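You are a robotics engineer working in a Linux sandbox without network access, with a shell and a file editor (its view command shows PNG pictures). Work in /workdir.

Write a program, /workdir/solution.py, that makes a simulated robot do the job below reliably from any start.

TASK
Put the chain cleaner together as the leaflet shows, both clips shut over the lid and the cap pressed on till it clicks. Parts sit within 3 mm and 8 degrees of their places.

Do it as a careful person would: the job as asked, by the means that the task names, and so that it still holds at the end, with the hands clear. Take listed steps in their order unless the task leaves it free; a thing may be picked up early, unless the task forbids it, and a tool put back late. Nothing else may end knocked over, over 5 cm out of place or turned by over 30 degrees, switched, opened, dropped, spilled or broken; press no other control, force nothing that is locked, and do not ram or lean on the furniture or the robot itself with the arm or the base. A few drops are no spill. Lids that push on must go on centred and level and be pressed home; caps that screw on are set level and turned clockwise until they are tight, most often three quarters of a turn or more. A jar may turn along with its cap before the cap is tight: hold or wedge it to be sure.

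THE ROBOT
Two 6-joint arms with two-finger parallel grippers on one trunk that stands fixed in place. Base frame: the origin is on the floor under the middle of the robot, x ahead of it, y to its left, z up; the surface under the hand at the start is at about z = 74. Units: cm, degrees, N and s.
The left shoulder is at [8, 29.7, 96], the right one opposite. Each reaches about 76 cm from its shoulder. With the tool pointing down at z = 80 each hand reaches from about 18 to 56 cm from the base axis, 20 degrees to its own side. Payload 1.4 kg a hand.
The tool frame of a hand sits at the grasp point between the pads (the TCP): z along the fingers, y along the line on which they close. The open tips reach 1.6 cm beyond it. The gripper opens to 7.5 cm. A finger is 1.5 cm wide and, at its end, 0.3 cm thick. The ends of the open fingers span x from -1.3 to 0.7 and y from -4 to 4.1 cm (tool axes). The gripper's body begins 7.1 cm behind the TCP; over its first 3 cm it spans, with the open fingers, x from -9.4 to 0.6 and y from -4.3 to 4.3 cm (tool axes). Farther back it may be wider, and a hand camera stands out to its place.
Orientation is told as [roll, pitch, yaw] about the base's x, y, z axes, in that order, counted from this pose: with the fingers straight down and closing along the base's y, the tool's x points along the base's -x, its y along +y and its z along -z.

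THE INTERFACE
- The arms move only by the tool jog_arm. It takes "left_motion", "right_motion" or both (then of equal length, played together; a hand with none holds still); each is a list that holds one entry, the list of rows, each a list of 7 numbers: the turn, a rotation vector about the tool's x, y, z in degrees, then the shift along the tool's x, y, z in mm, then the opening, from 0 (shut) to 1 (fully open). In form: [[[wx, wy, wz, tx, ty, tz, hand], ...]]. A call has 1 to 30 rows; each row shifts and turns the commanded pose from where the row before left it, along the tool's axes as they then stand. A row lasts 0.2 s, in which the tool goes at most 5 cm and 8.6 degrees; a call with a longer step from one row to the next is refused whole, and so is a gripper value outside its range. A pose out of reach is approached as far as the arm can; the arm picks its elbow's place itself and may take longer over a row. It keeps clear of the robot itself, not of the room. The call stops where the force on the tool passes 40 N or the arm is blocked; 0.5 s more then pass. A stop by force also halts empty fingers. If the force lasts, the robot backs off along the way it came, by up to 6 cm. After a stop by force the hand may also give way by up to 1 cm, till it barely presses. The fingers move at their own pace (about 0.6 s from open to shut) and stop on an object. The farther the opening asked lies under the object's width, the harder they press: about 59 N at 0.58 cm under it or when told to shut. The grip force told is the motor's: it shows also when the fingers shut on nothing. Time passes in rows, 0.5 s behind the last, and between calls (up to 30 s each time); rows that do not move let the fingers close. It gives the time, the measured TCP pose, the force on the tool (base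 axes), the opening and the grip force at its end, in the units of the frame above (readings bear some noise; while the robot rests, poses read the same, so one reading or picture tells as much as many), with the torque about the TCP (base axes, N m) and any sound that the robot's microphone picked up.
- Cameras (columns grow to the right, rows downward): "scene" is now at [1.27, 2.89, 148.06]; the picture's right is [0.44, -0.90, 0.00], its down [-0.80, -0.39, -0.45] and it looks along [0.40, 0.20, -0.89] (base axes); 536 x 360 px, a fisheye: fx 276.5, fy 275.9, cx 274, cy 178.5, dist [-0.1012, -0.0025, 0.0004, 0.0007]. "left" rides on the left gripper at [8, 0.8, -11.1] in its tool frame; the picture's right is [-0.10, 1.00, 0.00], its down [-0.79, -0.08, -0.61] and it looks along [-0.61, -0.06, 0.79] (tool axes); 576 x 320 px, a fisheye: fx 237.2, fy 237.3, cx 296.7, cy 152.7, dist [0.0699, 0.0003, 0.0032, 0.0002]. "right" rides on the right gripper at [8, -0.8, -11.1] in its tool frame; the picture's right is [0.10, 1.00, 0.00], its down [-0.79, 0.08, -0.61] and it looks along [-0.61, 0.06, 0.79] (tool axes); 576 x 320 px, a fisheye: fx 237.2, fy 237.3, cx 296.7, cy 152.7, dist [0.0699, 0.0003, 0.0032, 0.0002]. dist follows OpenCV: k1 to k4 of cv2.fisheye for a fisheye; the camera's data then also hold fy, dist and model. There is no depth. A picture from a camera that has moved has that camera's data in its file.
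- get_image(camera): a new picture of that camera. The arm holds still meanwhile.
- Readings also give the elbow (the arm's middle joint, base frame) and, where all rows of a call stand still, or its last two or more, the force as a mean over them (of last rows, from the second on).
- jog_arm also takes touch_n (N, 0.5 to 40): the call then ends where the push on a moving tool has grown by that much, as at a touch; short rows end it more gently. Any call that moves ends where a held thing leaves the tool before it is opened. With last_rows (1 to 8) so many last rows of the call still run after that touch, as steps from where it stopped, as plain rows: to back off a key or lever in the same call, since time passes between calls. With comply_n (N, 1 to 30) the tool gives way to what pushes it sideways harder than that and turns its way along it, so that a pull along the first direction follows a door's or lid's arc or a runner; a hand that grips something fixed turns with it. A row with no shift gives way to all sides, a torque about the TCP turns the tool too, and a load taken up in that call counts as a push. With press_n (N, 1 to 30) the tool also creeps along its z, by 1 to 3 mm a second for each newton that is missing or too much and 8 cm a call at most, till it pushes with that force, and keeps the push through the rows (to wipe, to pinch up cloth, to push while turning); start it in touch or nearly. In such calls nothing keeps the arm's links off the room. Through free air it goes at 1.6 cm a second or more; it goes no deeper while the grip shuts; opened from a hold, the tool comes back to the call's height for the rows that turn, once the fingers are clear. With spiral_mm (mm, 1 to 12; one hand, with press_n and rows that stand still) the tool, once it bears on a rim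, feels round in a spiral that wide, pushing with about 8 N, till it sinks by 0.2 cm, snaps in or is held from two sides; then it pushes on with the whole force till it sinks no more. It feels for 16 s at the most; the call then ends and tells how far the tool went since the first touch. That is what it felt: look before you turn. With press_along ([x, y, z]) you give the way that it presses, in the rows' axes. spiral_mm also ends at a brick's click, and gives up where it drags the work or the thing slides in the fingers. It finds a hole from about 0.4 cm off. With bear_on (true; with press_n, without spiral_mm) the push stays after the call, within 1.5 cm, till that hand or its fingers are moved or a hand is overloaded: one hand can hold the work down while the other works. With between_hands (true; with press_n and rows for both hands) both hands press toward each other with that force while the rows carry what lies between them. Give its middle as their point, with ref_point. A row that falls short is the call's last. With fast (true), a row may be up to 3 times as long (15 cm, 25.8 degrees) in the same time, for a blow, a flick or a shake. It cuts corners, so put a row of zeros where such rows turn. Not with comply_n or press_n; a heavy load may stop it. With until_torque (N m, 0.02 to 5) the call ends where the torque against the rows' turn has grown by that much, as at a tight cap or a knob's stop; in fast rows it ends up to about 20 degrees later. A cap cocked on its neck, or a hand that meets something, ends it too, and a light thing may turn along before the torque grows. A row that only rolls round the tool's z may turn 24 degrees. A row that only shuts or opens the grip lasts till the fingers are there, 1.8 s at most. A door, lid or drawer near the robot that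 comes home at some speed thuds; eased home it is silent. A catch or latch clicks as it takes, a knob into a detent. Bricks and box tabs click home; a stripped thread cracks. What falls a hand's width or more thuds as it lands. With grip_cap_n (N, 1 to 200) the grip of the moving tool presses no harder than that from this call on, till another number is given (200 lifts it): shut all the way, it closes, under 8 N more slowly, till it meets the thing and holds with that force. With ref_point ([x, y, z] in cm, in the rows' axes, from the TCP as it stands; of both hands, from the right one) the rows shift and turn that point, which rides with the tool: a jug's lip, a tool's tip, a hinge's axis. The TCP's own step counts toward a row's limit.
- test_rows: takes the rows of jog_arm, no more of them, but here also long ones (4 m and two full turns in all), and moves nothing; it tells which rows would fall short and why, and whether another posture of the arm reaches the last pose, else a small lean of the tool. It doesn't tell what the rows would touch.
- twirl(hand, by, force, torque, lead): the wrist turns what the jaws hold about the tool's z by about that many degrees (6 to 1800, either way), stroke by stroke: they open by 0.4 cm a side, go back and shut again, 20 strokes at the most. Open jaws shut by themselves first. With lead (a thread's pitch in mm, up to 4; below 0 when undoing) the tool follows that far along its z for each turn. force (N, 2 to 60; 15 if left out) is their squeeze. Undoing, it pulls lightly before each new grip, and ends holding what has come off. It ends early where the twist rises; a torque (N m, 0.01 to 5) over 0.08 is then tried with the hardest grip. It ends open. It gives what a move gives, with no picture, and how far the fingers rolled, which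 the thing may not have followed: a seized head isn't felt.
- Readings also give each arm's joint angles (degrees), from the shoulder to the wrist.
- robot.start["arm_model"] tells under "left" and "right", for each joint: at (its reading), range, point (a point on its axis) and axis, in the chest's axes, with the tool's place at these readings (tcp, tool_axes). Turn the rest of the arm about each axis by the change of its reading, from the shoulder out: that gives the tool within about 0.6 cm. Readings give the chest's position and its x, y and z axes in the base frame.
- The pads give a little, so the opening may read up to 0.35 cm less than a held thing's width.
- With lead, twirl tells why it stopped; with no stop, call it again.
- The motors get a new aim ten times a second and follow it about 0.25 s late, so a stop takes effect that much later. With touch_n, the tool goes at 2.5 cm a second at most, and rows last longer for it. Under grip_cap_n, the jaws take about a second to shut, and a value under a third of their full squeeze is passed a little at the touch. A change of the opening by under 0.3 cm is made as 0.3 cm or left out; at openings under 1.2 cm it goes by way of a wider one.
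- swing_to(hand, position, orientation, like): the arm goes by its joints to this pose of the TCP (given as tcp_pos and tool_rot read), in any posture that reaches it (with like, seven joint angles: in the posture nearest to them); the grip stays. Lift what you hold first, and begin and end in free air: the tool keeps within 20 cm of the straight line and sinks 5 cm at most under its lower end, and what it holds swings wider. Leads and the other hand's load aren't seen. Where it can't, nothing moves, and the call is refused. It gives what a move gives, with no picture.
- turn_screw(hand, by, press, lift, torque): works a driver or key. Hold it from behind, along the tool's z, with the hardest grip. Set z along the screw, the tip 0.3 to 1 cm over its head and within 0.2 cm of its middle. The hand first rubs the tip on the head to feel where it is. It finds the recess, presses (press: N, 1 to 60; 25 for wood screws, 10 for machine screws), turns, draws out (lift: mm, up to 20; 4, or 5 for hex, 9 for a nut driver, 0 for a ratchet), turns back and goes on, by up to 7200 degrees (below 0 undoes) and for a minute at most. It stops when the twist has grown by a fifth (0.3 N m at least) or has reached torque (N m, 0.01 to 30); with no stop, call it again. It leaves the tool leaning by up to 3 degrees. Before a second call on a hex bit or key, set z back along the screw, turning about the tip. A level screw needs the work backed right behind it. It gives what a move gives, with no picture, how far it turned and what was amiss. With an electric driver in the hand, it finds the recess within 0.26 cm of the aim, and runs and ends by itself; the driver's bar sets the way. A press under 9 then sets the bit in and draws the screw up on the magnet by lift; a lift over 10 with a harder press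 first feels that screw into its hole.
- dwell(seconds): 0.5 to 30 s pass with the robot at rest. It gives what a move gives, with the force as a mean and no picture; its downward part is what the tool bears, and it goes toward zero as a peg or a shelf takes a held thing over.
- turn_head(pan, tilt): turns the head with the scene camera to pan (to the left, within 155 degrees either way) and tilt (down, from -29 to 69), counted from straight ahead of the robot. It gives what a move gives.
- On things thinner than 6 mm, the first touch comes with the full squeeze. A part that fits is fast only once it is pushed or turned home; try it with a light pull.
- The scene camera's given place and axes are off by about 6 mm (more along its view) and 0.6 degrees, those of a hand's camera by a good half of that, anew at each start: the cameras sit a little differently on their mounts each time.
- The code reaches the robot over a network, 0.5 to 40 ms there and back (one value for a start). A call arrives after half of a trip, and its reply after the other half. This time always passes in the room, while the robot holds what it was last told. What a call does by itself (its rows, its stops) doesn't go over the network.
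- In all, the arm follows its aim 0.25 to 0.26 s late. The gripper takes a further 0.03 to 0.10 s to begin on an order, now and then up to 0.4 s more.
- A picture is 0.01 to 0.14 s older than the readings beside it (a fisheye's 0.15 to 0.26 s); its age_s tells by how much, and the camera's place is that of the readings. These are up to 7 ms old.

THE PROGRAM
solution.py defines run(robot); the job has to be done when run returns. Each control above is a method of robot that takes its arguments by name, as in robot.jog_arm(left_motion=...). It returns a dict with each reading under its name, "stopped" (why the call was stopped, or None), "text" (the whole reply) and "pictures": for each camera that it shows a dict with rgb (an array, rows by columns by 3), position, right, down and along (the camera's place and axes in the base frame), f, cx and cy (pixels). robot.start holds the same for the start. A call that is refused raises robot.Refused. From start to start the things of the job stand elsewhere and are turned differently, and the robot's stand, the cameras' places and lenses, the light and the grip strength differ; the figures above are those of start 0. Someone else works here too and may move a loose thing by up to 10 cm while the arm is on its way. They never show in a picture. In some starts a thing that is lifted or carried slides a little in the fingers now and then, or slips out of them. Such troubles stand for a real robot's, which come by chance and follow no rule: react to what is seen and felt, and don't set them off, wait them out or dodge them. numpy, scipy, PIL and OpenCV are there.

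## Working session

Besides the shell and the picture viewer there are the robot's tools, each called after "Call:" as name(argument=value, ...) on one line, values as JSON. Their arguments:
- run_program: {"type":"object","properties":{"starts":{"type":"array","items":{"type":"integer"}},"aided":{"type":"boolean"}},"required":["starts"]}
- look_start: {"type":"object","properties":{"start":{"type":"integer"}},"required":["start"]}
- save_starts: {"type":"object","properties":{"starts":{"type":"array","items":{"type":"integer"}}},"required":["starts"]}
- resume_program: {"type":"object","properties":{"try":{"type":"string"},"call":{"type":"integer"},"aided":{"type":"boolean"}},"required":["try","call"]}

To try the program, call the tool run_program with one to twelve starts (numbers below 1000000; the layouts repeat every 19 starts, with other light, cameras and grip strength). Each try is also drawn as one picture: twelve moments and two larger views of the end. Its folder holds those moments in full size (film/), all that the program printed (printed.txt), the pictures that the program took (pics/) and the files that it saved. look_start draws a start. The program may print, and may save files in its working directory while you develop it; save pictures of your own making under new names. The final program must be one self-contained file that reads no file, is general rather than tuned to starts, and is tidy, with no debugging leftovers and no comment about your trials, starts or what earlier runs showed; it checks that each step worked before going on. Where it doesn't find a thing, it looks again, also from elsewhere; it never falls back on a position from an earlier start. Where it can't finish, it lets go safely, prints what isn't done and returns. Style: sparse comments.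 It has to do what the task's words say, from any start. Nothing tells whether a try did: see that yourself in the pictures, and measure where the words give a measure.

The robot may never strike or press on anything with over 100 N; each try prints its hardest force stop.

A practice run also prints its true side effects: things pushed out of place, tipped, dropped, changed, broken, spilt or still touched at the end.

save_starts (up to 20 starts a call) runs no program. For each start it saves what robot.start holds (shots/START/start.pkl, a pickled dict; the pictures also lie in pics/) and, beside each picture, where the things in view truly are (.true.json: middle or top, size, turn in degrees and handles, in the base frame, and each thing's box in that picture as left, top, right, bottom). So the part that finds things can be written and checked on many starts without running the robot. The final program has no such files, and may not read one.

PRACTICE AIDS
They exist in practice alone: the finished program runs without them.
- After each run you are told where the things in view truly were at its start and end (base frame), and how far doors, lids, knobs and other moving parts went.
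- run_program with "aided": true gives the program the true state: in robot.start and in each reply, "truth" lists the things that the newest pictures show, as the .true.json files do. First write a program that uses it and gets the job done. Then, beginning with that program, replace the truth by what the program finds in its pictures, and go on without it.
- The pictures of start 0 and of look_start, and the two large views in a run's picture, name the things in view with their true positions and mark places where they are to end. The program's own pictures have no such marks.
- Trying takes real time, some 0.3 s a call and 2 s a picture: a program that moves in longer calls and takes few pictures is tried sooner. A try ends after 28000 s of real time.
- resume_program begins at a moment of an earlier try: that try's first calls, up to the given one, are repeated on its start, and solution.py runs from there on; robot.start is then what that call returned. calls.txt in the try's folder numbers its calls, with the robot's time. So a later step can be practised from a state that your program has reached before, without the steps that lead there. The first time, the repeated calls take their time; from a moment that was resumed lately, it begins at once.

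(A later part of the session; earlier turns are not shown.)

```bash
cd /workdir && cat src/k_hands.py src/c_models.py; cat off.py t38.py
```

```text
# ---------------------------------------------------------------- handling things

SQUEEZE = {"sponge": 12, "cap": 18, "handle": 55, "magnet": 45}
NUDGED = spread(0.25, 0.25, 0.005, 0.05, 0.05, 2)
GRIPPED = spread(0.08, 0.015, 0.08, 0.6, 1.5, 0.6)
SLID = spread(0.12, 0, 0.12, 0, 2.5, 0)
SWUNG = spread(0.08, 0, 0.08, 0, 6, 0)
SUBSETS = [[j for j in range(6) if n >> j & 1] for n in range(1, 64)]


class Hands:
    def __init__(self, robot):
        self.rig = Rig(robot)
        self.world, self.things = self.rig.world, self.rig.world.things
        self.finder = Finder(self.world)
        self.planner = Planner(self.rig, self.finder)

    def held(self, hand):
        return next((name for name, thing in self.things.items() if thing.parent == hand), None)

    def unsettle(self, name, scale=1.0):
        """Allows for a thing having moved, in the ways that it can."""
        thing = self.things[name]
        if thing.parent in HANDS:
            self.world.loosen(name, scale * (SWUNG if name == "handle" else SLID), thing.pads)
        elif thing.parent is None:
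            self.world.loosen(name, scale * NUDGED, pose(thing.T[:3, :3].T))
        else:
            self.world.loosen(name, scale * spread(0.1, 0.1, 0.12, 2, 2, 2))

    def unsettle_arm(self, hand):
        self.world.fade(("play", hand), np.ones(6), 2 * PLAY)

    def reshape(self, picture, names):
        """The sponge is as narrow as the grip makes it; the paddle shows its blades from the side."""
        world, sponge, paddle = self.world, self.things["sponge"], self.things["paddle"]
        sizes = {"xy"[int(abs(sponge.T[1, 1]) > 0.7)]: self.rig.arms[sponge.parent].width / 2 + 0.02} if sponge.parent in HANDS else {}
        sponge.shape(sponge_model(**sizes) if sizes else MODELS["sponge"])
        if "paddle" in names:
            T, camera, blades = world.pose("paddle"), world.camera(picture)[0], MODELS["blades"][0]
            if abs(unit(apply(inv(T), camera[:3, 3]))[1]) > 0.6:
                others = [b for b in world.bodies() if b[0] != "paddle"]
                phase = max(range(0, 36, 3), key=lambda a: world.match(picture, camera, [(None, blades, T @ turn(y=a), None)], others, 3)[0])
                paddle.solids = [(blades, turn(y=phase))]

    def see(self, hand, *names):
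        """Takes a picture and updates the things from it. Tells for each whether it was there (None: out of view)."""
        world, names = self.world, [name for name in names if self.things[name].T is not None]
        self.picture = picture = self.rig.look(hand)
        self.reshape(picture, names)
        x, P, share = world.fit(picture, [hand] + names)
        for name in names:
            own = self.things[name].parent == hand
            limit = 0.55 if not own else 0.45 if name == "magnet" else 0.9
            if share[name] is not None and share[name] < limit and (own or world.bare_share(picture, name) > 0.25):
                before = world.P.copy()
                self.unsettle(name, 3)
                if not own:
                    self.unsettle_arm(hand)
                again = world.fit(picture, [hand] + names)
                if (again[2][name] or 0) > max(share[name] + 0.1, 0.48):
                    say("      MOVED", name, round(share[name], 2))  #D
                    x, P, share = again
                else:
                    world.P = before
        there = {name: None if share[name] is None else bool(share[name] > 0.28) for name in names}
        if False in there.values():
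            x, P, _ = world.fit(picture, [hand] + [name for name in names if there[name]])
        world.accept(x, P)
        report(self, hand, share)  #D
        self.things["paddle"].shape(MODELS["paddle"])
        return there

    def in_view(self, name):
        T = inv(self.world.camera(self.picture)[0]) @ self.world.pose(name)
        return self.picture.shows(self.picture.project(apply(T, self.things[name].cloud())), 8).all()

    def travel(self, hand, goal, opening=None):
        """Goes to joint angles or a pose by a clear way; an idle other arm makes room."""
        q = goal if goal.ndim == 1 else self.rig.solve(hand, goal)
        if q is None:
            raise Failed(f"the {hand} hand cannot reach there")
        idle = self.held(other(hand)) is None and np.abs(self.rig.joints(other(hand)) - PARK).max() > 5
        path, apart, hindrance = self.planner.route(hand, q, opening, 0.1 if idle else 1)
        if apart < APART and idle:
            self.park(other(hand))
            path, _, hindrance = self.planner.route(hand, q, opening, 1)
        if hindrance == "arm":
            raise Failed("the other arm is in the way")
        self.rig.follow(hand, path, opening)

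    def park(self, hand):
        if np.abs(self.rig.joints(hand) - PARK).max() > 5:
            self.rig.follow(hand, self.planner.route(hand, PARK, None, 1)[0])

    def separate(self):
        """Draws the arms apart where they have come too near each other."""
        rig, planner = self.rig, self.planner
        for hand in sorted(HANDS, key=lambda h: -self.world.pose(h)[2, 3]):
            partner, ways = planner.claim(other(hand)), []
            if planner.apart(planner.claim(hand), partner) > APART:
                return
            for x, y in np.mgrid[-4:5:4, -4:5:4].reshape(2, -1).T:
                q = rig.solve(hand, shift(x, y, 3) @ self.world.pose(hand))
                if q is not None and rig.hindrance(hand, rig.joint_path(hand, [q]), rig.arms[hand].width) is None:
                    room = planner.room(*planner.balls(hand, q, rig.arms[hand].width), planner.obstacles(hand))
                    ways.append((planner.apart(planner.claim(hand, q), partner) + 3 * min(0, room), q))
            if ways and (self.world.pose(hand)[2, 3] > TABLE + 9 or self.held(hand) is None):
                rig.follow(hand, rig.joint_path(hand, [max(ways, key=lambda w: w[0])[1]]))

    def lift(self, hand, height):
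        """Raises the hand, drawing it in where it is at the end of its reach."""
        T = self.world.pose(hand)
        inward = unit(self.rig.arms[hand].kin.foot - T[:2, 3])
        goals = [shift(*inward * d, height) @ T for d in (0, 0.5, 1.5, 3, -2)]
        self.rig.line(hand, [next((G for G in goals if self.rig.solve(hand, G) is not None), goals[0])])

    def miss(self, hand, local, goal, tolerance, arc):
        """Error of a frame on the tool from its goal and what each joint does to it, both in tolerances.
        With arc, it is the error that would remain after the shoulder alone has set the height."""
        T, axes = self.world.pose(hand) @ local, np.kron(np.eye(2), goal[:3, :3].T)
        error = axes @ np.r_[goal[:3, 3] - T[:3, 3], rotvec(goal[:3, :3] @ T[:3, :3].T)]
        J = axes @ self.rig.arms[hand].kin.jacobian(self.rig.joints(hand), apply(inv(self.world.base(hand)[0]), T[:3, 3]))
        M = np.eye(6)
        M[:2, 2] = -arc * J[:2, 1] / J[2, 1]
        return M @ error / tolerance, M @ J / tolerance[:, None]

    def steer(self, hand, local, goal, tolerance, arc=False, tries=8):
        """Joints stop with some scatter, so few are moved at a time, again and again till the error is small."""
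        for n in range(tries):
            error, J = self.miss(hand, local, goal, tolerance, arc)
            self.steered = n  #D
            if np.abs(error).max() < 1:
                return
            best = (-np.inf, None)
            for joints in SUBSETS:
                A, step = J[:, joints], np.zeros(6)
                step[joints] = np.linalg.solve(A.T @ A + 0.05 * np.eye(len(joints)), A.T @ error)
                rest, scatter = np.abs(error - J @ step), np.sqrt((A * A).sum(1) * 0.16 ** 2 + 0.02)
                chance = np.log(special.ndtr((1 - rest) / scatter) - special.ndtr((-1 - rest) / scatter) + 1e-12).sum()
                best = max(best, (chance - 0.1 * rest @ rest, step), key=lambda t: t[0])
            self.rig.follow(hand, [self.rig.joints(hand) + best[1].clip(-2.5, 2.5)], least=0.02)

    def confirm(self, hand, name):
        """Makes sure that a loose thing still lies where it was."""
        before = self.world.pose(name)
        near = [n for n, t in self.things.items() if n != name and t.T is not None and t.parent is None
                and np.linalg.norm(t.T[:2, 3] - before[:2, 3]) < (24 if n == "tub" else 12)]
        for n in near + [name]:
            self.unsettle(n, 0.1)
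        for n, there in self.see(hand, name, *near).items():
            if there is False and (n == name or self.in_view(n)) and not self.finder.identify(self.picture, n):
                self.lose(n)
        if self.things[name].T is None:
            raise Moved(f"the {name} is not where it was")
        moved = inv(before) @ self.world.pose(name)
        if np.linalg.norm(moved[:2, 3]) > 2 or abs(wrap(yaw_of(moved))) * (PERIOD.get(self.things[name].kind, 1) > 0) > 20:
            raise Moved(f"the {name} has moved")

    def lose(self, name):
        thing = self.things[name]
        say("    LOST", name)  #D
        if thing.T is not None:
            thing.last = self.world.pose(name)[:3, 3]
        thing.T = thing.parent = None

    def take(self, name, pick):
        hand, rig, world, thing = pick.hand, self.rig, self.world, self.things[name]

        def goal(up=0.0):
            return shift(z=up) @ world.pose(name) @ pick.symmetry @ pick.grip

        self.park(other(hand))
        self.travel(hand, goal(4), pick.opening)
        self.confirm(hand, name)
        rig.line(hand, [goal(1.8)])
        self.confirm(hand, name)
        self.steer(hand, np.eye(4), goal(1.8), spread(0.25, 0.2, 0.4, 2.5, 3, 3), tries=3)
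        rig.line(hand, [goal()])
        self.confirm(hand, name)
        self.steer(hand, shift(z=1.1), goal() @ shift(z=1.1), spread(0.13, 0.12, 0.11, 1.2, 2, 2), tries=6)
        rig.grip(hand, 0, SQUEEZE.get(thing.kind, 22))
        width = rig.arms[hand].width
        say("    took", name, "width", width, rig.reply[hand + "_grasp_force"])  #D
        if not -(2 if name == "sponge" else 0.55) < width - pick.width < 0.35:
            rig.grip(hand, pick.opening)
            self.unsettle(name, 2)
            raise Failed(f"the {name} is not in the fingers")
        world.hand_over(name, hand, pick.symmetry)
        thing.pads, thing.width = pick.grip @ shift(z=1.1), pick.width
        pads = thing.T @ thing.pads
        squared = pose(rot(np.cross(pads[:3, 1], (0, 1, 0))) @ pads[:3, :3], pads[:3, 3] * (1, 0, 1))
        world.put(name, hand, squared @ inv(thing.pads), np.zeros(6))
        world.loosen(name, GRIPPED, thing.pads)
        self.see(hand, name)
        self.lift(hand, 3)
        self.check_grip(hand, name)

    def let_go(self, hand, name, gap):
        """Opens the fingers till they are clear of a thing by the gap."""
        opening = min(OPEN, self.things[name].width + 2 * gap)
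        for _ in range(4):
            self.rig.grip(hand, opening)
            if self.rig.arms[hand].width > opening - 0.25:
                return
            say("    WEDGED", self.rig.arms[hand].width)  #D
            self.rig.grip(hand, self.rig.arms[hand].width - 0.35)
            self.lift(hand, 0.3)

    def check_grip(self, hand, name, *others):
        self.unsettle(name, 0.07)
        there = self.see(hand, name, *others)
        if self.rig.arms[hand].width < 0.6:
            raise Failed(f"the {name} has slipped")
        return there

    def put_down(self, hand, name, goal):
        rig, world, thing = self.rig, self.world, self.things[name]
        self.park(other(hand))
        self.travel(hand, shift(z=3) @ goal @ inv(thing.T))
        self.check_grip(hand, name)
        rig.line(hand, [shift(z=0.7) @ goal @ inv(thing.T)])
        self.steer(hand, thing.T, shift(z=0.5) @ goal, spread(0.4, 0.4, 0.3, 1.5, 1.5, 3), tries=4)
        rig.line(hand, [shift(z=TABLE - 0.12 - apply(world.pose(name), thing.cloud())[:, 2].min()) @ world.pose(hand)], free=False)
        T = world.pose(name)
        say("    set down", round(apply(T, thing.cloud())[:, 2].min() - TABLE, 2), round(tilt_of(T), 1))  #D
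        if apply(T, thing.cloud())[:, 2].min() > TABLE + 0.7:
            self.finder.block(apply(T, thing.cloud()))
            raise Failed(f"something lies under the {name}")
        self.let_go(hand, name, 0.75)
        world.put(name, None, thing.on_table(*T[:2, 3], yaw_of(T)), 2 * NUDGED)
        self.lift(hand, 4)
        self.confirm(hand, name)


# The tub's x points to the sponge's end; the cup and the handle's slot are on its -y wall.
RIM = 4.8
NOTCHES = (-5.0, -1.1, 2.8)
CUP = (5.5, -3.27)
SLOT = -4.2
HINGE = (0.8, 2.7, 3.4)


def tub_model():
    pieces = [box(-7.5, 7.5, -2.2, 2.2, 0, 0.3), box(4.68, 5.02, -2.1, 2.1, 0, 3.6)] + tube(0.87, 1.16, 1.38, (*CUP, 0))
    xs = [-7.5] + [x + s * 0.37 for x in NOTCHES for s in (-1, 1)] + [7.5]
    for s in (-1, 1):
        pieces += [box(-7.5, 7.5, s * 1.9, s * 2.2, 0, 3.8), box(s * 7.2, s * 7.5, -2.2, 2.2, 0, 3.71),
                   box(SLOT + s * 0.95, SLOT + s * 1.25, -2.98, -2.1, 0, 2.52),
                   box(SLOT + s * 0.5, SLOT + s * 1.25, -2.98, -2.7, 0, 2.52)]
        pieces += [box(xs[i], xs[i + 1], s * 1.9, s * 2.2, 3.7, RIM) for i in (0, 2, 4, 6)]
        for k in (-1, 1):
            pieces += [box(s * 7.2, s * 7.5, k * 0.74, k * 2.2, 3.6, RIM),
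                       box(HINGE[0] + s * 1.17, HINGE[0] + s * 1.44, k * 2.1, k * 2.82, 3.15, 3.6)]
    return [Solid("blue", pieces)]


def finger_model(side):
    def plate(*outline):
        return np.array([[x, side * y, z] for x, z in outline
                         for y in (np.interp(z, (-5.5, 1.6), (0.34, -0.03)), np.interp(z, (-5.5, -1, 1.6), (2.62, 0.79, 0.33)))])

    pieces = [plate((0.55, 1.6), (-0.53, 1.6), (-3.09, -1), (0.575, -1)), plate((0.575, -1), (-3.09, -1), (-9.4, -5.5), (0.62, -5.5)),
              plate((-5, -2), (-9.6, -3.8), (-9.6, -5.5), (-5, -5.5)), box(-9.6, 0.6, side * 0.34, side * 2.62, -7, -5.5)]
    return [Solid("grey", pieces, keep=lambda p: (p[:, 2] > -5.2) & (p[:, 0] > -3.7))]


def drum(radius, half):
    return lathe([(radius, -half), (radius, half)], axis=1, n=24 if radius > 1 else 16)


def sponge_model(x=0.94, y=1.76):
    return [Solid("yellow", [box(-x, x, -y, y, 0.03, 5.34)])]


AXLE = [drum(0.44, 1.85), drum(0.29, 2.17)]
MODELS = {
    "tub": tub_model(),
    "clip": [Solid("orange", [box(-1.17, 1.17, -0.17, 0.12, -0.16, 2.26), box(-1.17, 1.17, -0.49, 0.6, 2.0, 2.26)],
                   keep=lambda p: np.abs(p[:, 0]) < 1.15)],
    "brush": [Solid("black", [drum(1.64, 0.88)]), Solid("pale", AXLE + [drum(0.75, 0.98)])],
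    "paddle": [Solid("yellow", AXLE + [drum(1.64, 0.89)])],
    "blades": [Solid("yellow", AXLE + [drum(0.72, 0.95)] + [apply(turn(y=a), box(-1.66, 1.66, -0.9, 0.9, -0.11, 0.11))
                                                           for a in range(0, 180, 36)])],
    "sponge": sponge_model(),
    "magnet": [Solid("steel", [lathe([(0.79, 2.05), (0.72, 2.19)])]), Solid("mirror", [lathe([(0.78, 0.02), (0.78, 2.05)])])],
    "cap": [Solid("orange", [lathe([(1.06, 0), (1.06, 1.15), (1.0, 1.26)])])],
    "handle": [Solid("black", [lathe([(0.79, -4.45), (1.11, -3.86), (1.0, 3.27), (0.76, 3.56)], (0, 0, 1.1), 1),
                               box(-0.43, 0.43, 3.3, 4.2, 0.13, 2.16), box(-0.85, 0.85, 4.13, 4.46, 0.13, 2.26)])],
    "lid": [Solid("clear", [box(-7.8, 7.8, s * 0.7, s * 2.48, 0, 1.08) for s in (-1, 1)] + [box(-7.5, 7.5, -2.19, 2.19, 0.9, 2.81)]),
            Solid("blue", [lathe([(0.65, 2.8), (0.65, 3.66)])])],
    "finger+": finger_model(1),
    "finger-": finger_model(-1),
    "palm": [Solid(None, [box(-9.6, 0.9, -4.5, 4.5, -9, -6), lathe([(3.2, -9), (3.2, -24)], (-4.4, 0, 0), n=10)])],
}
import time,pickle,sys,importlib
from core import *
import core
np.set_printoptions(precision=2,suppress=True,linewidth=190)
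class A: pass
def mkworld(n):
    s=pickle.load(open(f'shots/{n%19}/start.pkl','rb')); arms={}
    for h in HANDS:
        a=A(); a.kin=Kinematics(s,h); a.q=a.kin.read(s,h); a.aim=a.q.copy(); a.width=7.5; arms[h]=a
    return World(arms)
def replay(run,n,w):
    for e in pickle.load(open(f'runs/{run}_start{n}/log.pkl','rb')):
        if e[0]=='go':
            a=w.arms[e[1]]; q=a.kin.read(e[3],e[1]); u=a.kin.inverse(e[2])
            if u is None or np.abs(u-q).max()>4: u=q
            w.arm_moved(e[1],np.abs(q-a.q),np.abs(u-a.aim)); a.q,a.aim=q,u; a.width=e[3][e[1]+'_gripper_width']
        elif e[0]=='pic': yield w.picture(e[1],e[2]),e[4]
TR={'cleaner tub':'tub','round magnet':'magnet','sponge':'sponge','brush':'brush','paddle':'paddle','cleaner lid':'lid','black handle':'handle','filler':'cap'}
def truth(lay):
    out={};b=0
    for t in lay:
        for k,v in TR.items():
            if k in t['name']:
                if v=='brush': b+=1; v=f'brush {b}'
                T=shift(*t['centre'][:2],74+REST.get(KINDS[v],0))@turn(z=t['yaw'])
                out[v]=T@shift(y=1.1) if v=='tub' else T
    return out
LAY=pickle.load(open('lay.pkl','rb'))
def draw(w,pic,names,sc=4,pad=8,gam=0.7,rot180=True):
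    cam=w.camera(pic)[0]; B=w.bodies(); im=cv2.resize((255*(pic.rgb[...,::-1]/255.).clip(0,1)**gam).astype(np.uint8),None,fx=sc,fy=sc,interpolation=cv2.INTER_CUBIC); U=[]
    for k,b in enumerate(B):
        if b[0] in names and b[1].colour:
            p,o,ol=w.visible(pic,cam,B,k); uv=pic.project(apply(inv(cam)@b[2],p)); U.append(uv)
            for u,l in zip((uv+.5)*sc-.5,ol): cv2.circle(im,(int(round(u[0])),int(round(u[1]))),1 if sc>3 else 0,(0,255,0) if l else (0,200,255),-1)
    U=np.concatenate(U) if U else []
    if len(U) and pad is not None:
        a=(np.maximum(U.min(0)-pad,0).astype(int)*sc).astype(int); b=((U.max(0)+pad).astype(int)*sc).astype(int); im=im[a[1]:b[1],a[0]:b[0]]
    elif pad is not None: return im[:0]
    return cv2.rotate(im,cv2.ROTATE_180) if rot180 and pic.camera!='scene' else im
from geo import sheet

def restore(w,snap,full=False):
    for h,(q,aim,wd) in snap['arms'].items():
        a=w.arms[h]; w.arm_moved(h,np.abs(q-a.q),np.abs(aim-getattr(a,'aim',aim))); a.q,a.aim,a.width=q,aim,wd
    if full:
        w.x,w.P=snap['x'].copy(),snap['P'].astype(float); w.wood=dict(snap['wood']); w.mounts=dict(snap['mounts']); w.set_clips(snap['clips'])
        w.calibrated=set(HANDS)
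        for n,(p,T) in snap['things'].items(): w.things[n].parent,w.things[n].T=p,T
def load(run,n):
    import glob
    return [e for f in sorted(glob.glob(f'runs/{run}_start{n}/log*.pkl')) for e in pickle.load(open(f,'rb'))]
def pics(run,n,w,full=False):
    for e in load(run,n):
        if e[0]=='pic':
            restore(w,e[3],full); yield w.picture(e[1],e[2]),e[4],e[5]
def survey(n):
    return [e for e in pickle.load(open(f"runs/{'006' if n<10 else '007'}_start{n}/log.pkl",'rb')) if e[0]=='pic']
core.say=lambda *a:None
class FakeRobot:
    def __init__(s,n): s.start=pickle.load(open(f'shots/{n%19}/start.pkl','rb'))

def true_things(lay):
    out = {}; b = 0
    for t in lay or []:
        for k, v in TR.items():
            if k in t['name']:
                if v == 'brush': b += 1; v = f'brush {b}'
                out[v] = (np.array(t['centre']), t['yaw'], t.get('tilt', 0))
    return out
from off import *
def mk(n):
    s=pickle.load(open(f'shots/{n}/start.pkl','rb')); arms={}
    for h in HANDS:
        a=A(); a.kin=Kinematics(s,h); a.q=a.kin.read(s,h); a.aim=a.q.copy(); a.width=s[h+'_gripper_width']; arms[h]=a
    return World(arms),s
if __name__=='__main__':
  for n in range(39):
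    w,s=mk(n); o=f'{n}'
    for h in HANDS:
        pic=w.picture(h,s['pictures'][h]); x,P,sh=w.fit(pic,[h]); m=x[w.slot['mount',h]]
        o+=f' | {sh[h]:.2f} {np.round(m[:3]*10).astype(int)} {np.round(np.degrees(m[3:]),1)} {np.round(pic.wood,2)}'
    print(o)
```

```bash
cd /workdir && cat src/m_job.py src/z_run.py
```

```text
# ---------------------------------------------------------------- the job

class Seat:
    """A part's place, how far above it the part meets a rim, and the play that it has there."""

    def __init__(self, place, entry, play, turns, top, base="tub", tip=(0, 0, 0), span=(0, 0), floor=0.0, dip=0.45,
                 above=((0.2, 0, 0.5),), lead=(0, 0), sight=(0, 1, 0), limits=(0.27, 6)):
        self.place, self.entry, self.play, self.base = shift(*place), entry, np.array(play), base
        self.tolerance = spread(*0.75 * self.play, 0.12, *turns)
        self.tip = shift(*tip)  # the point that goes in first
        self.ends = np.array([(*span, 0)]) * [[1], [-1]]  # from there to both ends that must sink in
        self.floor = floor  # the fingertips stay above this
        self.top = top  # where to press on the part
        self.above = above  # the way down to the opening
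        self.lead = np.array([*lead, 0])  # where to aim first
        self.dip, self.sight, self.limits = dip, sight, limits

    def chance(self, errors, soft):
        x, y, yaw = np.abs(np.moveaxis(errors, -1, 0))
        return sigmoid((self.play[0] - x) / soft) * sigmoid((self.play[1] - y - yaw * self.ends[0, 0]) / soft)


def wheel_seat(x):
    return Seat((x, 0, 4.1), 0.97, (0.12, 0.05), (1.2, 8, 1.5), (0, 0, 1.6), span=(0, 1.5), floor=4.9, limits=(0.3, 10))


SEATS = {
    "magnet": Seat((*CUP, 0.35), 1.05, (0.055, 0.055), (2, 2, 10), (0, 0, 2.2),
                   above=((0, -0.6, 2), (0, -0.5, 0.6), (0.2, 0, 0.5)), limits=(0.33, 12)),
    "sponge": Seat((6.11, 0, 0.35), 3.25, (0.11, 0.12), (1.2, 1.2, 1.5), (0, 0, 5.35), floor=5.05,
                   above=((-0.25, 0, 1.8), (-0.25, 0, 0.5))),
    "brush 1": wheel_seat(NOTCHES[0]),
    "paddle": wheel_seat(NOTCHES[1]),
    "brush 2": wheel_seat(NOTCHES[2]),
    "handle": Seat((SLOT - 0.04, -6.72, 0.2), 2.42, (0.05, 0.06), (1.5, 1.5, 2), (0, 2.3, 2.1), tip=(0, 4.3, 0), dip=0.3,
                   above=((0, -0.6, 1.5), (0, -0.6, 0.6), (0.2, -0.05, 0.5)), lead=(0.04, 0.05), sight=(-0.75, 0.65, 0), limits=(0.3, 6)),
    "lid": Seat((0, 0, 4.25), 0.55, (0.2, 0.1), (1.2, 0.7, 0.7), (-1.5, 0, 2.8), span=(7.5, 0),
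                above=((3.5, 0, 1.5), (-0.6, 0.2, 1.5, 6, 18, 1.2), (-0.6, 0.2, 0.5, 6, 18, 1.2)), limits=(0.25, 1.3)),
    "cap": Seat((0, 0, 3.05), 0.62, (0.055, 0.055), (1.5, 1.5, 15), (0, 0, 1.26), base="lid", dip=0.35, limits=(0.35, 8)),
}
HEEL = shift(-7.5, 2.2)  # the corner of the lid that goes on first
HEAD_VIEWS = ((35, 55), (-18, 55), (10, 55))
GAP = 0.25
SLIM = 1.5


class Job(Hands):
    def __init__(self, robot):
        super().__init__(robot)
        self.site, self.done = None, []

    def unknown(self):
        return [name for name, thing in self.things.items() if thing.T is None]

    def scan(self, views=HEAD_VIEWS):
        """Maps the table with the head camera. Gives, for each missing thing, places where it may be."""
        hints = []
        for hand in HANDS:
            self.park(hand)
        for pan, tilt in views:
            self.rig.turn_head(pan, tilt)
            picture = self.rig.look("scene")
            self.finder.map(picture)
            for name in self.unknown():
                hints += [(score, name, T[:3, 3]) for score, T in self.finder.search(picture, name, 6) if score > 0.3]
        return [hint[1:] for hint in sorted(hints, key=lambda h: (h[1] != "tub", -h[0]))]

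    def inspect(self, point):
        """Looks at a place from near by, and takes in whatever missing thing shows there."""
        views = [(*self.planner.view(hand, point[None], lambda d: 1.5 * (1 + d[2]) + 4 * bool(self.held(hand))), hand) for hand in HANDS]
        _, q, hand = min(views, key=lambda v: v[0])
        if q is None:
            return
        self.travel(hand, q, None if self.held(hand) else OPEN)
        self.see(hand, *[name for name, thing in self.things.items() if thing.T is not None and thing.parent is None])
        for name in self.unknown():
            self.finder.identify(self.picture, name)
        self.finder.map(self.picture)

    def search(self, *wanted):
        """Looks till the wanted things are known: where they were, where the head camera hints, then everywhere."""
        def visit(places):
            looked = []
            for name, point in places:
                if set(wanted) & set(self.unknown()) and name in self.unknown() and all(np.linalg.norm(point - p) > 5 for p in looked):
                    looked.append(point)
                    self.inspect(np.r_[point[:2], TABLE + 1.5])

        visit([(name, self.things[name].last) for name in wanted if self.things[name].last is not None])
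        for thorough in (False, True):
            missing = [name for name in wanted if name in self.unknown()]
            if missing:
                visit([hint for hint in self.scan() if hint[0] in missing])
            if missing and thorough:
                spots = self.finder.blind_spots()
                visit([(name, point) for point in spots for name in missing])

    def prepare(self):
        for hand in HANDS:
            self.rig.follow(hand, self.rig.joint_path(hand, [PARK]), OPEN)
            if hand not in self.world.calibrated:
                self.rig.look(hand)
        for name, point in self.scan():
            if name in self.unknown() and name == "tub":
                self.inspect(point)
        self.search(*KINDS)

    def need(self, name):
        """Finds a thing, and whatever else has gone from its place, so that nothing is set on it."""
        lost = [n for n in self.unknown() if n == name or self.things[n].last is not None]
        self.search(*lost)
        for n in lost:
            self.things[n].last = None
        if name in self.unknown():
            raise Failed(f"the {name} was not found")

    def move(self, name):
        _, pick, goal = self.planner.transfer(name, self.goals(name), name != "tub")
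        if pick is None:
            raise Failed(f"the {name} is out of reach")
        say("  move", name, pick.hand, round(pick.cost, 1), goal[:2, 3], round(yaw_of(goal)))  #D
        self.take(name, pick)
        self.put_down(pick.hand, name, goal)

    def misplaced(self, coming=None):
        """Chooses the site for the work, where the left hand works well and the right one can watch.
        Gives the things to be moved for it."""
        self.need("tub")
        tub, site = self.world.pose("tub"), self.planner.work_pose()
        patience = np.inf if "handle" in self.done else 6 if self.done else 3
        placed = self.things["tub"].parent is None and self.planner.work_cost(tub) < self.planner.work_cost(site) + patience
        self.site = tub if placed else site
        return [name for name in self.planner.in_the_way(self.site) if not (placed and name == coming)] + ["tub"] * (not placed)

    def goals(self, name):
        if name == "tub":
            return [(0, self.site)] + [(5 + abs(a) / 60, self.site @ turn(z=a)) for a in (45, -45, 75, -75, 105, -105)]
        return self.planner.spots(name, self.site)[:150]

    def set_up_tub(self, coming):
        for _ in range(8):
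            names = self.misplaced(coming)
            if not names:
                return
            self.move(names[0])
        raise Failed("the tub could not be set up")

    def fetch(self, name):
        for hop in range(4):
            self.need(name)
            picks = self.planner.picks(name, "left", True)
            if picks and picks[0].cost < 2.5 + 2 * hop:
                return self.take(name, picks[0])
            self.move(name)
        raise Failed(f"the {name} could not be taken")

    def holding(self, name, x, y, z, pitch=0, roll=0, yaw=0):
        """The left hand's pose that has the part so far from its mouth. The lid may lean on its heel."""
        lean = HEEL @ turn(z=yaw) @ turn(y=-pitch) @ turn(x=-roll) @ inv(HEEL)
        return self.mouth(name) @ shift(x, y, z) @ lean @ inv(self.things[name].T @ SEATS[name].tip)

    def watch(self, name):
        """Sets the right hand's camera to see a part's place from the front, out of the left hand's way."""
        seat, planner, width = SEATS[name], self.planner, self.rig.arms["left"].width + 1
        poses = [self.holding(name, *at) for at in ((0, 0, 0), (0, 0, -seat.entry), (0, 0, 3.5), *seat.above)]
        joints = [q for q in (self.rig.solve("left", T) for T in poses) if q is not None] + [self.rig.joints("left")]
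        claims, palm = [planner.claim("left", q, width) for q in joints], [(None, MODELS["palm"][0], poses[0], None)]
        length = 1 + seat.ends[0, 0]
        points = apply(self.mouth(name), box(-length, length, -0.3 * length, 0.3 * length, -2, 2))
        front, own = self.world.pose("tub")[:3, :3] @ seat.sight, unit(points.mean(0) - apply(poses[0], np.array(LENS)))
        for extra in (0, 1.5, 3.5):
            _, q = planner.view("right", points, lambda d: 4 * (d @ own) ** 2 + (1 - d @ front), SLIM,
                                [(centres, radii + extra) for centres, radii in claims], palm, aside=38)
            if q is not None:
                self.travel("right", q, SLIM)
                if self.rig.hindrance("left", joints, width) != "arm":
                    return self.unsettle_arm("right")
        raise Failed("the right hand finds no place to watch from")

    def check_work(self, name, hands=HANDS):
        """Updates the part and the tub, and makes sure that both are there."""
        work, there = [name, "tub"] + ["lid"] * (name == "cap"), []
        for hand in hands:
            covered = name == "lid" and np.linalg.norm(self.offset(name)[0][:2]) < 2
            there.append(self.check_grip(hand, *work[:1 if covered else None]) if self.held(hand) == name else self.see(hand, *work))
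        if all(not seen.get("tub") and not seen.get("lid") for seen in there):
            if not self.finder.identify(self.picture, "tub"):
                self.lose("tub")
            raise Moved("the tub is not where it was")
        return [seen[name] for seen in there]

    def mouth(self, name):
        seat = SEATS[name]
        return self.world.pose(seat.base) @ shift(z=seat.entry) @ seat.place @ seat.tip

    def offset(self, name):
        """The part's error from its mouth in x, y and yaw, and the height of its higher end."""
        T = inv(self.mouth(name)) @ self.world.pose(name) @ SEATS[name].tip
        return np.r_[T[:2, 3], np.radians(yaw_of(T))], apply(T, SEATS[name].ends)[:, 2].max()

    def approach(self, name):
        above = SEATS[name].above
        for points in (above[:1], above[1:]):
            if points:
                self.check_work(name)
                self.rig.line("left", [self.holding(name, *point) for point in points])

    def start_afresh(self, name):
        """Goes back up, and doubts what the pictures have told so far."""
        way = [(0, 0, 1.5), SEATS[name].above[0]] if name == "lid" else SEATS[name].above[::-1]
        self.rig.line("left", [self.holding(name, *point) for point in way])
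        for moved in (name, "tub"):
            self.unsettle(moved)
        for hand in HANDS:
            self.unsettle_arm(hand)

    def engage(self, name):
        """Sets the part down on its opening by the shoulder alone, hop after hop, till it sinks in.
        Each miss tells where the opening is not."""
        rig, thing, seat = self.rig, self.things[name], SEATS[name]
        guesses = self.planner.random.standard_t(4, (3000, 3)) * (0.05, 0.05, 0.001 * seat.ends[0, 0]) + seat.lead
        belief, rim = np.ones(len(guesses)), 0.0

        def swung(height):
            return rig.joints("left") + np.eye(6)[1] * (height - self.offset(name)[1]) / down[2]

        for hop in range(24):
            if hop % 8 == 0:
                if hop:
                    self.start_afresh(name)
                self.approach(name)
                belief, rim = belief ** 0.6, 0.0
            down = rig.arms["left"].kin.jacobian(rig.joints("left"), self.mouth(name)[:3, 3])[:3, 1]
            aim = guesses[(seat.chance(guesses[:500, None] - guesses, 0.02) @ belief).argmax()] if hop else seat.lead
            for _ in range(1 if hop % 8 else 2):
                if hop % 2 == 0:
                    self.check_work(name)
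                goal = shift(*down * GAP / down[2]) @ self.mouth(name) @ pose(rot((0, 0, aim[2])), (*aim[:2], rim))
                self.steer("left", thing.T @ seat.tip, goal, seat.tolerance, arc=True)
                if self.offset(name)[1] > rim + GAP + 0.9:
                    raise Failed(f"something is in the way of the {name}")
            inside = rig.tool_at("left", swung(rim - 0.12))
            deeper = shift(*-0.08 * unit(down[:2]), -seat.dip) @ inside
            rig.follow("left", [swung(rim - 0.12)] * 3 + rig.straight("left", [inside, deeper], 0.15), free=False)
            landed, height = self.offset(name)
            say("    HOP", name, hop, self.steered, 10 * aim * (1, 1, 5.7), 10 * landed * (1, 1, 5.7), round(10 * height, 1))  #D
            self.unsettle("tub", 0.15)
            if height < rim - 0.17:
                self.unsettle("tub")
                self.unsettle(name, 0.5)
                self.check_work(name)
                say("    IN?", round(10 * self.offset(name)[1], 1))  #D
                if self.offset(name)[1] < rim - 0.17:
                    return
            landed[:2] -= (down @ self.mouth(name)[:3, :2]) / down[2] * min(0, height - rim)
            belief *= 1 - 0.8 * seat.chance(landed - guesses, 0.012)
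            rim += 0.5 * np.clip(self.offset(name)[1] - rim, -0.05, 0.15)
            rig.follow("left", [swung(rim + GAP + 0.1)])
        raise Failed(f"the {name} does not go in")

    def hook_lid(self):
        """Hooks the leaning lid over a corner of the tub. While it swings level, it draws the tub along,
        first lengthways and then sideways, and so lines it up."""
        lid = self.things["lid"]

        def hover(*point):
            self.steer("left", lid.T @ HEEL, self.holding("lid", *point) @ lid.T @ HEEL, SEATS["lid"].tolerance, tries=4)
            self.tell("HOVER")  #D

        def draw(points, x, y):
            self.rig.line("left", [self.holding("lid", *point) for point in points], step=0.11, free=False)
            self.things["tub"].T = self.things["tub"].T @ shift(x, y)
            self.unsettle("tub", 0.8)
            self.check_work("lid", ["right"])
            self.tell("DRAWN")  #D

        for _ in range(5):
            self.approach("lid")
            for z in (0.2, -0.4):
                self.check_work("lid", ["right"])
                self.rig.line("left", [self.holding("lid", -0.6, 0.2, z, 6, 18, 1.2)], step=0.2, free=False)
                hover(-0.6, 0.2, z, 6, 18, 1.2)
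            draw([(0.2, 0.2, -0.4, 6, 18, 1.2), (0.3, 0.2, -0.4, 2, 18, 1.2), (0.6, 0.2, -0.4, 0, 18, 1.2)], 0.55, 0)
            draw([(0.2, -0.2, -0.4, 0, 18), (0.2, -0.45, -0.4, 0, 7), (0.2, -0.8, -0.42, 0, 2), (0.2, -0.85, -0.45)], 0.15, -0.8)
            self.check_work("lid")
            self.tell("LEVEL")  #D
            if self.offset("lid")[1] < -0.17:
                return
            self.start_afresh("lid")
        raise Failed("the lid does not go on")

    def tell(self, label):  #D
        T = inv(self.mouth("lid")) @ self.world.pose("lid")  #D
        say("    " + label, self.steered, "heel", 10 * ((T @ HEEL)[:3, 3] - HEEL[:3, 3]), "rot", np.degrees(rotvec(T[:3, :3])), "high", round(10 * self.offset("lid")[1], 1), self.rig.reply["left_ft_force"])  #D

    def lower(self, name):
        """Leads an engaged part down to its seat."""
        world, seat, before = self.world, SEATS[name], np.inf
        for push in range(7):
            height = self.offset(name)[1]
            tips = (inv(world.pose(seat.base)) @ world.pose("left") @ shift(z=1.6))[2, 3] - seat.floor
            left = min(height + seat.entry, tips)
            say("    DOWN", push, round(height + seat.entry, 2), round(tips, 2), self.rig.reply["left_ft_force"])  #D
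            if left < 0.14 or left < (0.32 if push < 4 else max(0.4, seat.entry / 2)) and before - left < 0.04:
                return
            step = min(left + 0.1 + 0.12 * push, max(1.0, left / 2), tips)
            self.rig.line("left", [self.holding(name, 0, 0, height - step)], step=0.3, free=False)
            self.unsettle("tub")
            self.unsettle(name, 0.3)
            self.check_work(name)
            before = left
        raise Failed(f"the {name} jams")

    def insert(self, name):
        """Brings the held part into its place and lets it go."""
        seat = SEATS[name]
        checkpoint(self, "insert")  #D
        self.travel("left", shift(z=2.5) @ self.holding(name, *seat.above[0]))
        self.unsettle(name, 0.3)
        self.unsettle("tub", 0.3)
        self.check_grip("left", name, "tub")
        self.watch(name)
        if name == "lid":
            self.hook_lid()
        else:
            self.engage(name)
        self.lower(name)
        self.let_go("left", name, 0.45)
        self.world.put(name, seat.base, seat.place, np.zeros(6))
        self.lift("left", 4)

    def sits(self, name):
        """Looks at a part that was let go, and tells whether it is in its place."""
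        seat = SEATS[name]
        self.unsettle("tub", 0.5)
        self.unsettle(name)
        if True not in self.check_work(name):
            self.lose(name)
            raise Failed(f"the {name} is not in its place")
        T, axis = inv(seat.place) @ self.things[name].T, 1 if self.things[name].kind in (*REST, "handle") else 2
        distance, angle = np.linalg.norm((T @ seat.tip - seat.tip)[:3, 3]), np.degrees(np.arccos(min(1, T[axis, axis])))
        say("    SEATED", name, 10 * (T @ seat.tip - seat.tip)[:3, 3], round(angle, 1))  #D
        return distance < seat.limits[0] and angle < seat.limits[1]

    def press(self, name, forces, aside=0.0):
        """Presses on a fitted part with the shut fingers, harder and harder till it clicks."""
        rig, world, tips, yaw = self.rig, self.world, shift(z=1.6), GRIPS[KINDS[name]][0][3][0]

        def goal(up):
            point = apply(world.pose(name), np.array(SEATS[name].top) + (0, aside, 0))
            return shift(*point + (0, 0, up)) @ turn(z=yaw_of(world.pose("tub")) + yaw) @ pose(DOWN)

        self.travel("left", goal(3) @ inv(tips), 0)
        rig.line("left", [goal(0.7) @ inv(tips)])
        self.check_work(name)
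        self.steer("left", tips, goal(0.4), spread(0.12, 0.12, 0.2, 2, 2, 5), arc=True)
        rig.line("left", [goal(-0.1) @ inv(tips)], free=False)
        for force in forces:
            rig.bear_down("left", force, tips[:3, 3])
            say("    PRESS", force, rig.reply["left_ft_force"], 10 * (inv(goal(0)) @ world.pose("left") @ tips)[:3, 3], rig.heard)  #D
            if self.clicked():
                break
        rig.bear_down("left", 0, tips[:3, 3])
        self.lift("left", 3)

    def clicked(self):
        return "snap" in self.rig.heard or "click" in self.rig.heard

    def fit(self, name):
        if self.held("left") != name:
            self.set_up_tub(name)
            self.fetch(name)
        self.rig.heard = ""
        self.insert(name)
        placed = self.sits(name)
        if name == "cap":
            if placed:
                self.press(name, (8, 14, 20, 26, 31))
                placed = self.clicked() and self.sits(name)
        elif (name == "lid" or not placed) and np.linalg.norm((self.things[name].T - SEATS[name].place)[:2, 3]) < 0.5:
            self.press(name, (20,) if name == "lid" else (6,))
            placed = self.sits(name)
        if not placed:
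            raise Failed(f"the {name} does not sit right")

    def shut_clip(self, side):
        """Swings a clip up with one finger of the leaning hand, then squeezes it home."""
        rig, world, finger = self.rig, self.world, shift(0, side * OPEN / 2, 1.1)
        width = 3.3 + (3.3 if world.clips[-side] < 5 else 2.48)

        def lip(angle, lean, out=0.0, back=0.0):
            point = apply(clip_pose(side, angle), np.array([0, 0.6, 2.26]))
            return world.pose("tub") @ shift(1.3, *point[1:]) @ turn(x=-side * lean) @ pose(DOWN) @ shift(0, side * out, -back)

        self.need("tub")
        self.park("right")
        if world.clips[side] < 80:
            rig.heard = ""
            self.press("lid", (22,), 1.3 * side)
        self.travel("left", lip(80, 48, 0.7, 4) @ inv(finger), OPEN)
        for back in (1.5, 0):
            self.check_work("lid", ["left"])
            rig.line("left", [lip(80, 48, 0.5, back) @ inv(finger)])
        self.check_work("lid", ["left"])
        self.steer("left", finger, lip(80, 48, 0.3), spread(0.25, 0.2, 0.2, 3, 3, 3), tries=4)
        stroke = [lip(angle, lean) @ inv(finger) for angle, lean in ((65, 45), (50, 38), (35, 28), (22, 15), (12, 0))]
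        rig.line("left", stroke, step=0.4, free=False)
        world.set_clips({side: 14})
        self.unsettle("tub", 0.5)
        self.see("left", "tub", "lid")
        rig.line("left", [world.pose("tub") @ grasp((1.1, side * (3.3 - width / 2), 5.45), 0.5, 0, 0)], free=False)
        rig.heard = ""
        for force in (15, 25, 36, 48):
            rig.grip("left", 0, force)
            reached = rig.arms["left"].width
            say("    CLIP", side, force, reached, rig.reply["left_grasp_force"], rig.heard)  #D
            if self.clicked() or reached < width:
                break
        rig.grip("left", OPEN)
        self.lift("left", 4)
        self.unsettle("tub")
        if not self.clicked() and abs(reached - width + 0.1) > 0.15:
            raise Failed("a clip does not shut")
        world.set_clips({side: 0})
        self.check_work("lid", ["left"])

    def recover(self, keep=None):
        """Frees the hands and puts down what they hold, except for a part to be kept for another try."""
        for hand in HANDS:
            self.rig.reset_command(hand)
        self.separate()
        for hand in HANDS:
            name = self.held(hand)
            if name and self.rig.arms[hand].width < 0.6:
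                self.lose(name)
            if self.world.pose(hand)[2, 3] < TABLE + 11:
                if not self.held(hand) and self.rig.arms[hand].opening == 0:
                    self.rig.grip(hand, self.rig.arms[hand].width + 1)
                self.lift(hand, 4)
        for hand in HANDS:
            name = self.held(hand)
            if name and (self.misplaced() or (hand, name) != ("left", keep)):
                goal = self.planner.set_down(name, self.goals(name))
                if goal is None:
                    raise Failed(f"there is no place for the {name}")
                self.put_down(hand, name, goal)

    def attempt(self, step, *arguments, tries=7):
        keep = None
        for n in range(tries):
            try:
                if n:
                    self.recover(keep)
                say("STEP", step.__name__, arguments, n)  #D
                checkpoint(self)  #D
                return step(*arguments)
            except Failed as reason:
                say("  FAILED", reason)  #D
                checkpoint(self, "failed")  #D
                keep = arguments[0] if isinstance(reason, Moved) and step == self.fit else None
                if n == tries - 1:
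                    raise

    def withdraw(self):
        self.recover(None)
        for hand in HANDS:
            self.park(hand)

    def assemble(self):
        """Does the steps in the leaflet's order. Gives those that are not done, and why."""
        steps = {name: (self.fit, name) for name in SEATS if name != "cap"}
        steps.update({"back clip": (self.shut_clip, 1), "front clip": (self.shut_clip, -1), "cap": (self.fit, "cap")})
        try:
            self.attempt(self.prepare, tries=3)
            for name, step in steps.items():
                self.attempt(*step)
                self.done.append(name)
        except Failed as reason:
            return [name for name in steps if name not in self.done], reason
        return [], None


def run(robot):
    job = Job(robot)
    left_over, reason = job.assemble()
    try:
        job.attempt(job.withdraw, tries=3)
    except Failed as problem:
        print(f"The hands could not be cleared: {problem}.")
    if left_over:
        print(f"Not done: {', '.join(left_over)} ({reason}).")
```

```bash
cd /workdir && cat src/h_rig.py; sed -n 1,98p src/a_base.py | grep -n "def \|^[A-Z_]* =\|class "; cat fl.sh lg.sh; ls runs | tail -30; df -h /workdir | tail -1
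```

```text
# ---------------------------------------------------------------- moving and looking

PARK = np.array([-45, -5, 100, 85, 90, 0.0])
OPEN = 7.5
# How far each joint trails its command, moving down (row 0) and up (row 1) in angle.
LAG = np.array([[-0.45, -1.9, -1.0, -1.3, -1.0, -0.8], [0.45, 1.4, 0.9, 1.0, 1.0, 0.8]])
STIFFNESS = np.array([80, 80, 80, 10, 10, 10.0])  # N m / rad


class Stopped(Failed):
    """A move ended early."""


class Arm:
    def __init__(self, start, hand):
        self.kin = Kinematics(start, hand)
        self.q = self.kin.read(start, hand)
        self.aim, self.width, self.opening = self.q.copy(), start[hand + "_gripper_width"], OPEN
        self.lag, self.adrift = LAG.copy(), False


def between(A, B, step=1.0, angle=4.0):
    r, d = rotvec(A[:3, :3].T @ B[:3, :3]), B[:3, 3] - A[:3, 3]
    n = int(max(np.linalg.norm(d) / step, np.degrees(np.linalg.norm(r)) / angle)) + 1
    return [pose(A[:3, :3] @ rot(r * t), A[:3, 3] + d * t) for t in np.arange(1, n + 1) / n]


def rows_through(poses, opening):
    steps = [inv(a) @ b for a, b in zip(poses, poses[1:])]
    return [[*map(float, np.r_[np.degrees(rotvec(s[:3, :3])), 10 * s[:3, 3]]), opening / OPEN] for s in steps]


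class Rig:
    def __init__(self, robot):
        self.robot = robot
        self.arms = {hand: Arm(robot.start, hand) for hand in HANDS}
        self.world = World(self.arms)
        self.reply, self.still, self.heard = robot.start, True, ""
        for camera, data in robot.start["pictures"].items():
            self.world.picture(camera, data)

    def note(self, reply):
        self.reply = reply
        self.heard += " ".join(line for line in reply["text"].split("\n") if line.startswith("heard"))
        for hand, arm in self.arms.items():
            q = arm.kin.read(reply, hand)
            self.world.arm_moved(hand, np.maximum(np.abs(q - arm.q) - 0.06, 0), 0)
            arm.q, arm.width = q, reply[hand + "_gripper_width"]

    def reset_command(self, hand):
        """After a stop the arm's command is unknown. A swing to where it stands makes it known again."""
        arm, q = self.arms[hand], self.arms[hand].q
        position, orientation, like = (list(self.reply[hand + key]) for key in ("_tcp_pos", "_tool_rot", "_joint angles"))
        try:
            self.note(self.robot.swing_to(hand=hand, position=position, orientation=orientation, like=like))
            arm.aim, arm.adrift = q, False
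        except self.robot.Refused:
            arm.adrift = True

    def send(self, hand, aims, opening=None, pause=0, **options):
        """Plays joint commands as rows of tool steps."""
        arm = self.arms[hand]
        if arm.adrift:
            self.reset_command(hand)
        arm.opening = arm.opening if opening is None else float(np.clip(opening, 0, OPEN))
        aims = np.clip([arm.aim] + list(aims), arm.kin.low + 0.3, arm.kin.high - 0.3)
        poses = [arm.kin.forward(arm.aim)]
        for aim in aims[1:]:
            poses += between(poses[-1], arm.kin.forward(aim), 4.5, 8)
        rows = rows_through(poses + poses[-1:] * pause, arm.opening)
        self.world.arm_moved(hand, 0, np.abs(np.diff(aims, axis=0)).sum(0))
        before, arm.aim, self.still = arm.aim, aims[-1], pause >= 2
        for i in range(0, len(rows), 30):
            try:
                self.note(self.robot.jog_arm(**{hand + "_motion": [rows[i:i + 30]]}, **options))
            except self.robot.Refused as reason:
                arm.aim, arm.adrift = (before, arm.adrift) if i == 0 else (arm.q.copy(), True)
                raise Stopped(f"a move of the {hand} arm was refused: {reason}")
            if self.reply["stopped"] or "out of reach" in self.reply["text"]:
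                arm.aim, arm.adrift, self.still = arm.q.copy(), True, False
                raise Stopped(f"the {hand} arm stopped: {self.reply['stopped'] or 'out of reach'}")

    def joints(self, hand):
        """True joint angles as far as they are known."""
        arm = self.arms[hand]
        return arm.q + self.world.joint_error(hand, arm.q, arm.aim - arm.q)

    def solve(self, hand, T, margin=0.0):
        """True joint angles for a true pose, or None where the readings could not get there."""
        kin = self.arms[hand].kin
        q = kin.inverse(inv(self.world.base(hand)[0]) @ T, -6)
        if q is None:
            return None
        read = q - self.world.joint_error(hand, q, np.zeros(6))
        free = (read > kin.low + 1.5 + margin) & (read < kin.high - 1.5 - margin)
        return q if free.all() and 23 + 2 * margin < read[2] < 168 - margin and read[0] < 80 - margin else None

    def hindrance(self, hand, path, opening):
        """Asks what would stop the arm along a path: nothing, the other arm or something else."""
        arm = self.arms[hand]
        path = [path[i] for i in np.unique(np.linspace(0, len(path) - 1, 29).round().astype(int))]
        aims = [arm.aim] + [q - self.world.joint_error(hand, q, np.zeros(6)) + (0.5, 0, 1.5, 0, 0, 0) for q in path]
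        try:
            reply = self.robot.test_rows(**{hand + "_motion": [rows_through([arm.kin.forward(q) for q in aims], opening)]})
        except self.robot.Refused:
            return "refused"
        return None if "fall short" not in reply["text"] else "arm" if "the other arm" in reply["text"] else "body"

    def follow(self, hand, path, opening=None, free=True, least=0.1, **options):
        """Leads the true joints along a path. Each command runs ahead by the joint's friction, and
        comes back at the end, so that the joint does not creep on."""
        arm = self.arms[hand]
        at, aim, aims = self.joints(hand), arm.aim.copy(), []
        way, moved = np.zeros(6, int), np.zeros(6, bool)

        def command(q, lag):
            return q - self.world.joint_error(hand, q, lag) + lag

        for q in path:
            go = np.abs(q - at) > least
            way, at, moved = np.where(go, q > at, way), np.where(go, q, at), moved | go
            aim = np.where(go, command(at, arm.lag[way, np.arange(6)]), aim)
            aims.append(aim)
        self.send(hand, aims + [aim] * 3 + [np.where(moved, command(at, arm.lag.mean(0)), aim)], opening, 1, **options)
        self.still = True
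        if free:
            arm.lag[way, np.arange(6)] += 0.25 * moved * np.clip(at - self.joints(hand), -0.6, 0.6)
            arm.lag = np.clip(arm.lag, LAG - 0.9, LAG + 0.9)

    def bear_down(self, hand, force, local):
        """Pushes straight down with a point on the tool, by commanding the joints past where they are."""
        arm = self.arms[hand]
        point = apply(arm.kin.forward(arm.q), np.array(local))
        give = np.degrees(arm.kin.jacobian(arm.q, point)[2] * -force * 1.8 / np.pi / STIFFNESS)
        aim = arm.q + give + arm.lag.mean(0) + np.clip(give, -1, 1) * (arm.lag[1] - arm.lag[0]) / 2
        self.send(hand, np.linspace(arm.aim, aim, 5)[1:], pause=4)

    def straight(self, hand, poses, step):
        """Joint angles along straight lines through the poses."""
        poses, goals = poses[:1], poses[1:]
        for goal in goals:
            poses += between(poses[-1], goal, step, 4 * step)
        path = [self.solve(hand, T, -1) for T in poses[1:]]
        if path[-1] is None:
            raise Failed(f"the {hand} hand cannot reach there")
        return [q for q in path if q is not None]

    def line(self, hand, goals, step=0.8, **options):
        self.follow(hand, self.straight(hand, [self.world.pose(hand)] + goals, step), **options)

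    def tool_at(self, hand, q):
        return self.world.base(hand)[0] @ self.arms[hand].kin.forward(q)

    def joint_path(self, hand, goals):
        """Joint angles, a row apart, that ease from goal to goal."""
        kin, path = self.arms[hand].kin, [self.joints(hand)]
        for goal in goals:
            start = path[-1]
            n = int(1.3 * max(len(between(kin.forward(start), kin.forward(goal), 3.0, 7)), np.abs(goal - start).max() / 7)) + 1
            t = np.arange(1, n + 1) / n
            path += list(start + np.outer(t - np.sin(2 * np.pi * t) / (4 * np.pi), goal - start))
        return path[1:]

    def grip(self, hand, opening, force=None):
        options = {} if force is None else {"grip_cap_n": force}
        self.send(hand, [], opening, pause=4 if force is None else 8, **options)

    def turn_head(self, pan, tilt):
        self.note(self.robot.turn_head(pan=pan, tilt=tilt))
        self.still = False

    def look(self, camera):
        if not self.still:
            self.note(self.robot.dwell(seconds=0.5))
            self.still = True
        return self.world.picture(camera, self.robot.get_image(camera=camera)["pictures"][camera])
16:TABLE = 74.0
17:HANDS = ("left", "right")
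18:DOWN = np.diag([-1.0, 1.0, -1.0])
21:class Failed(Exception):
25:class Moved(Failed):
29:def unit(v):
33:def rot(rotvec):
37:def rotvec(R):
41:def pose(R=None, p=(0, 0, 0)):
49:def shift(x=0.0, y=0.0, z=0.0):
53:def turn(x=0.0, y=0.0, z=0.0):
57:def inv(T):
61:def apply(T, p):
65:def twist(v):
69:def adjoint(T):
77:def yaw_of(T):
81:def tilt_of(T):
85:def wrap(angle, period=360.0):
89:def sigmoid(x):
93:def sample(image, uv):
#!/bin/bash
# fl.sh RUN : failures and outcome of each start
for d in $(ls -d runs/$1_start* | sort -t t -k3 -n); do echo -n "${d##*start}: "; grep -v "stops so far" $d/log.txt | awk '/^STEP/ {step=$2 $3 $4} /FAILED/ {sub(/ *FAILED /,""); if ($0==last) c++; else {if (c) printf "(x%d) ", c+1; c=0; printf "; %s", $0; last=$0}} /^ALL DONE|^NOT DONE|Error|^cpu/ {if (c) printf "(x%d)", c+1; c=0; printf " | %s", substr($0,1,60)}' | sed 's/the //g'; echo; done
#!/bin/bash
# lg.sh run_start : compact log
grep -v '^      \[[0-9]*\] [lr]\|identify\|view \|<checkpoint\|DOWN\|IN?\|MOVED\|took\|^  File\|^    [a-z~].*(.*)$\|^ *~\|^ *^' /workdir/runs/$1/log.txt | cut -c1-${2:-110} | awk '{printf "%s | ", $0; if ($0 ~ /SEATED|FAILED|CLIP|STEP prep/) print ""}' | sed 's/  */ /g'; echo
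028_start11
028_start12
028_start13
028_start2
028_start4
028_start5
028_start6
028_start7
028_start8
028_start9
029_start6
030_start6
031_start0
031_start1
031_start12
031_start13
031_start14
031_start15
031_start16
031_start2
031_start3
031_start4
031_start6
031_start7
032_start10
032_start16
032_start5
033_start10
033_start5
033_start8
/dev/vda        252G  2.8G   79G   4% /
```

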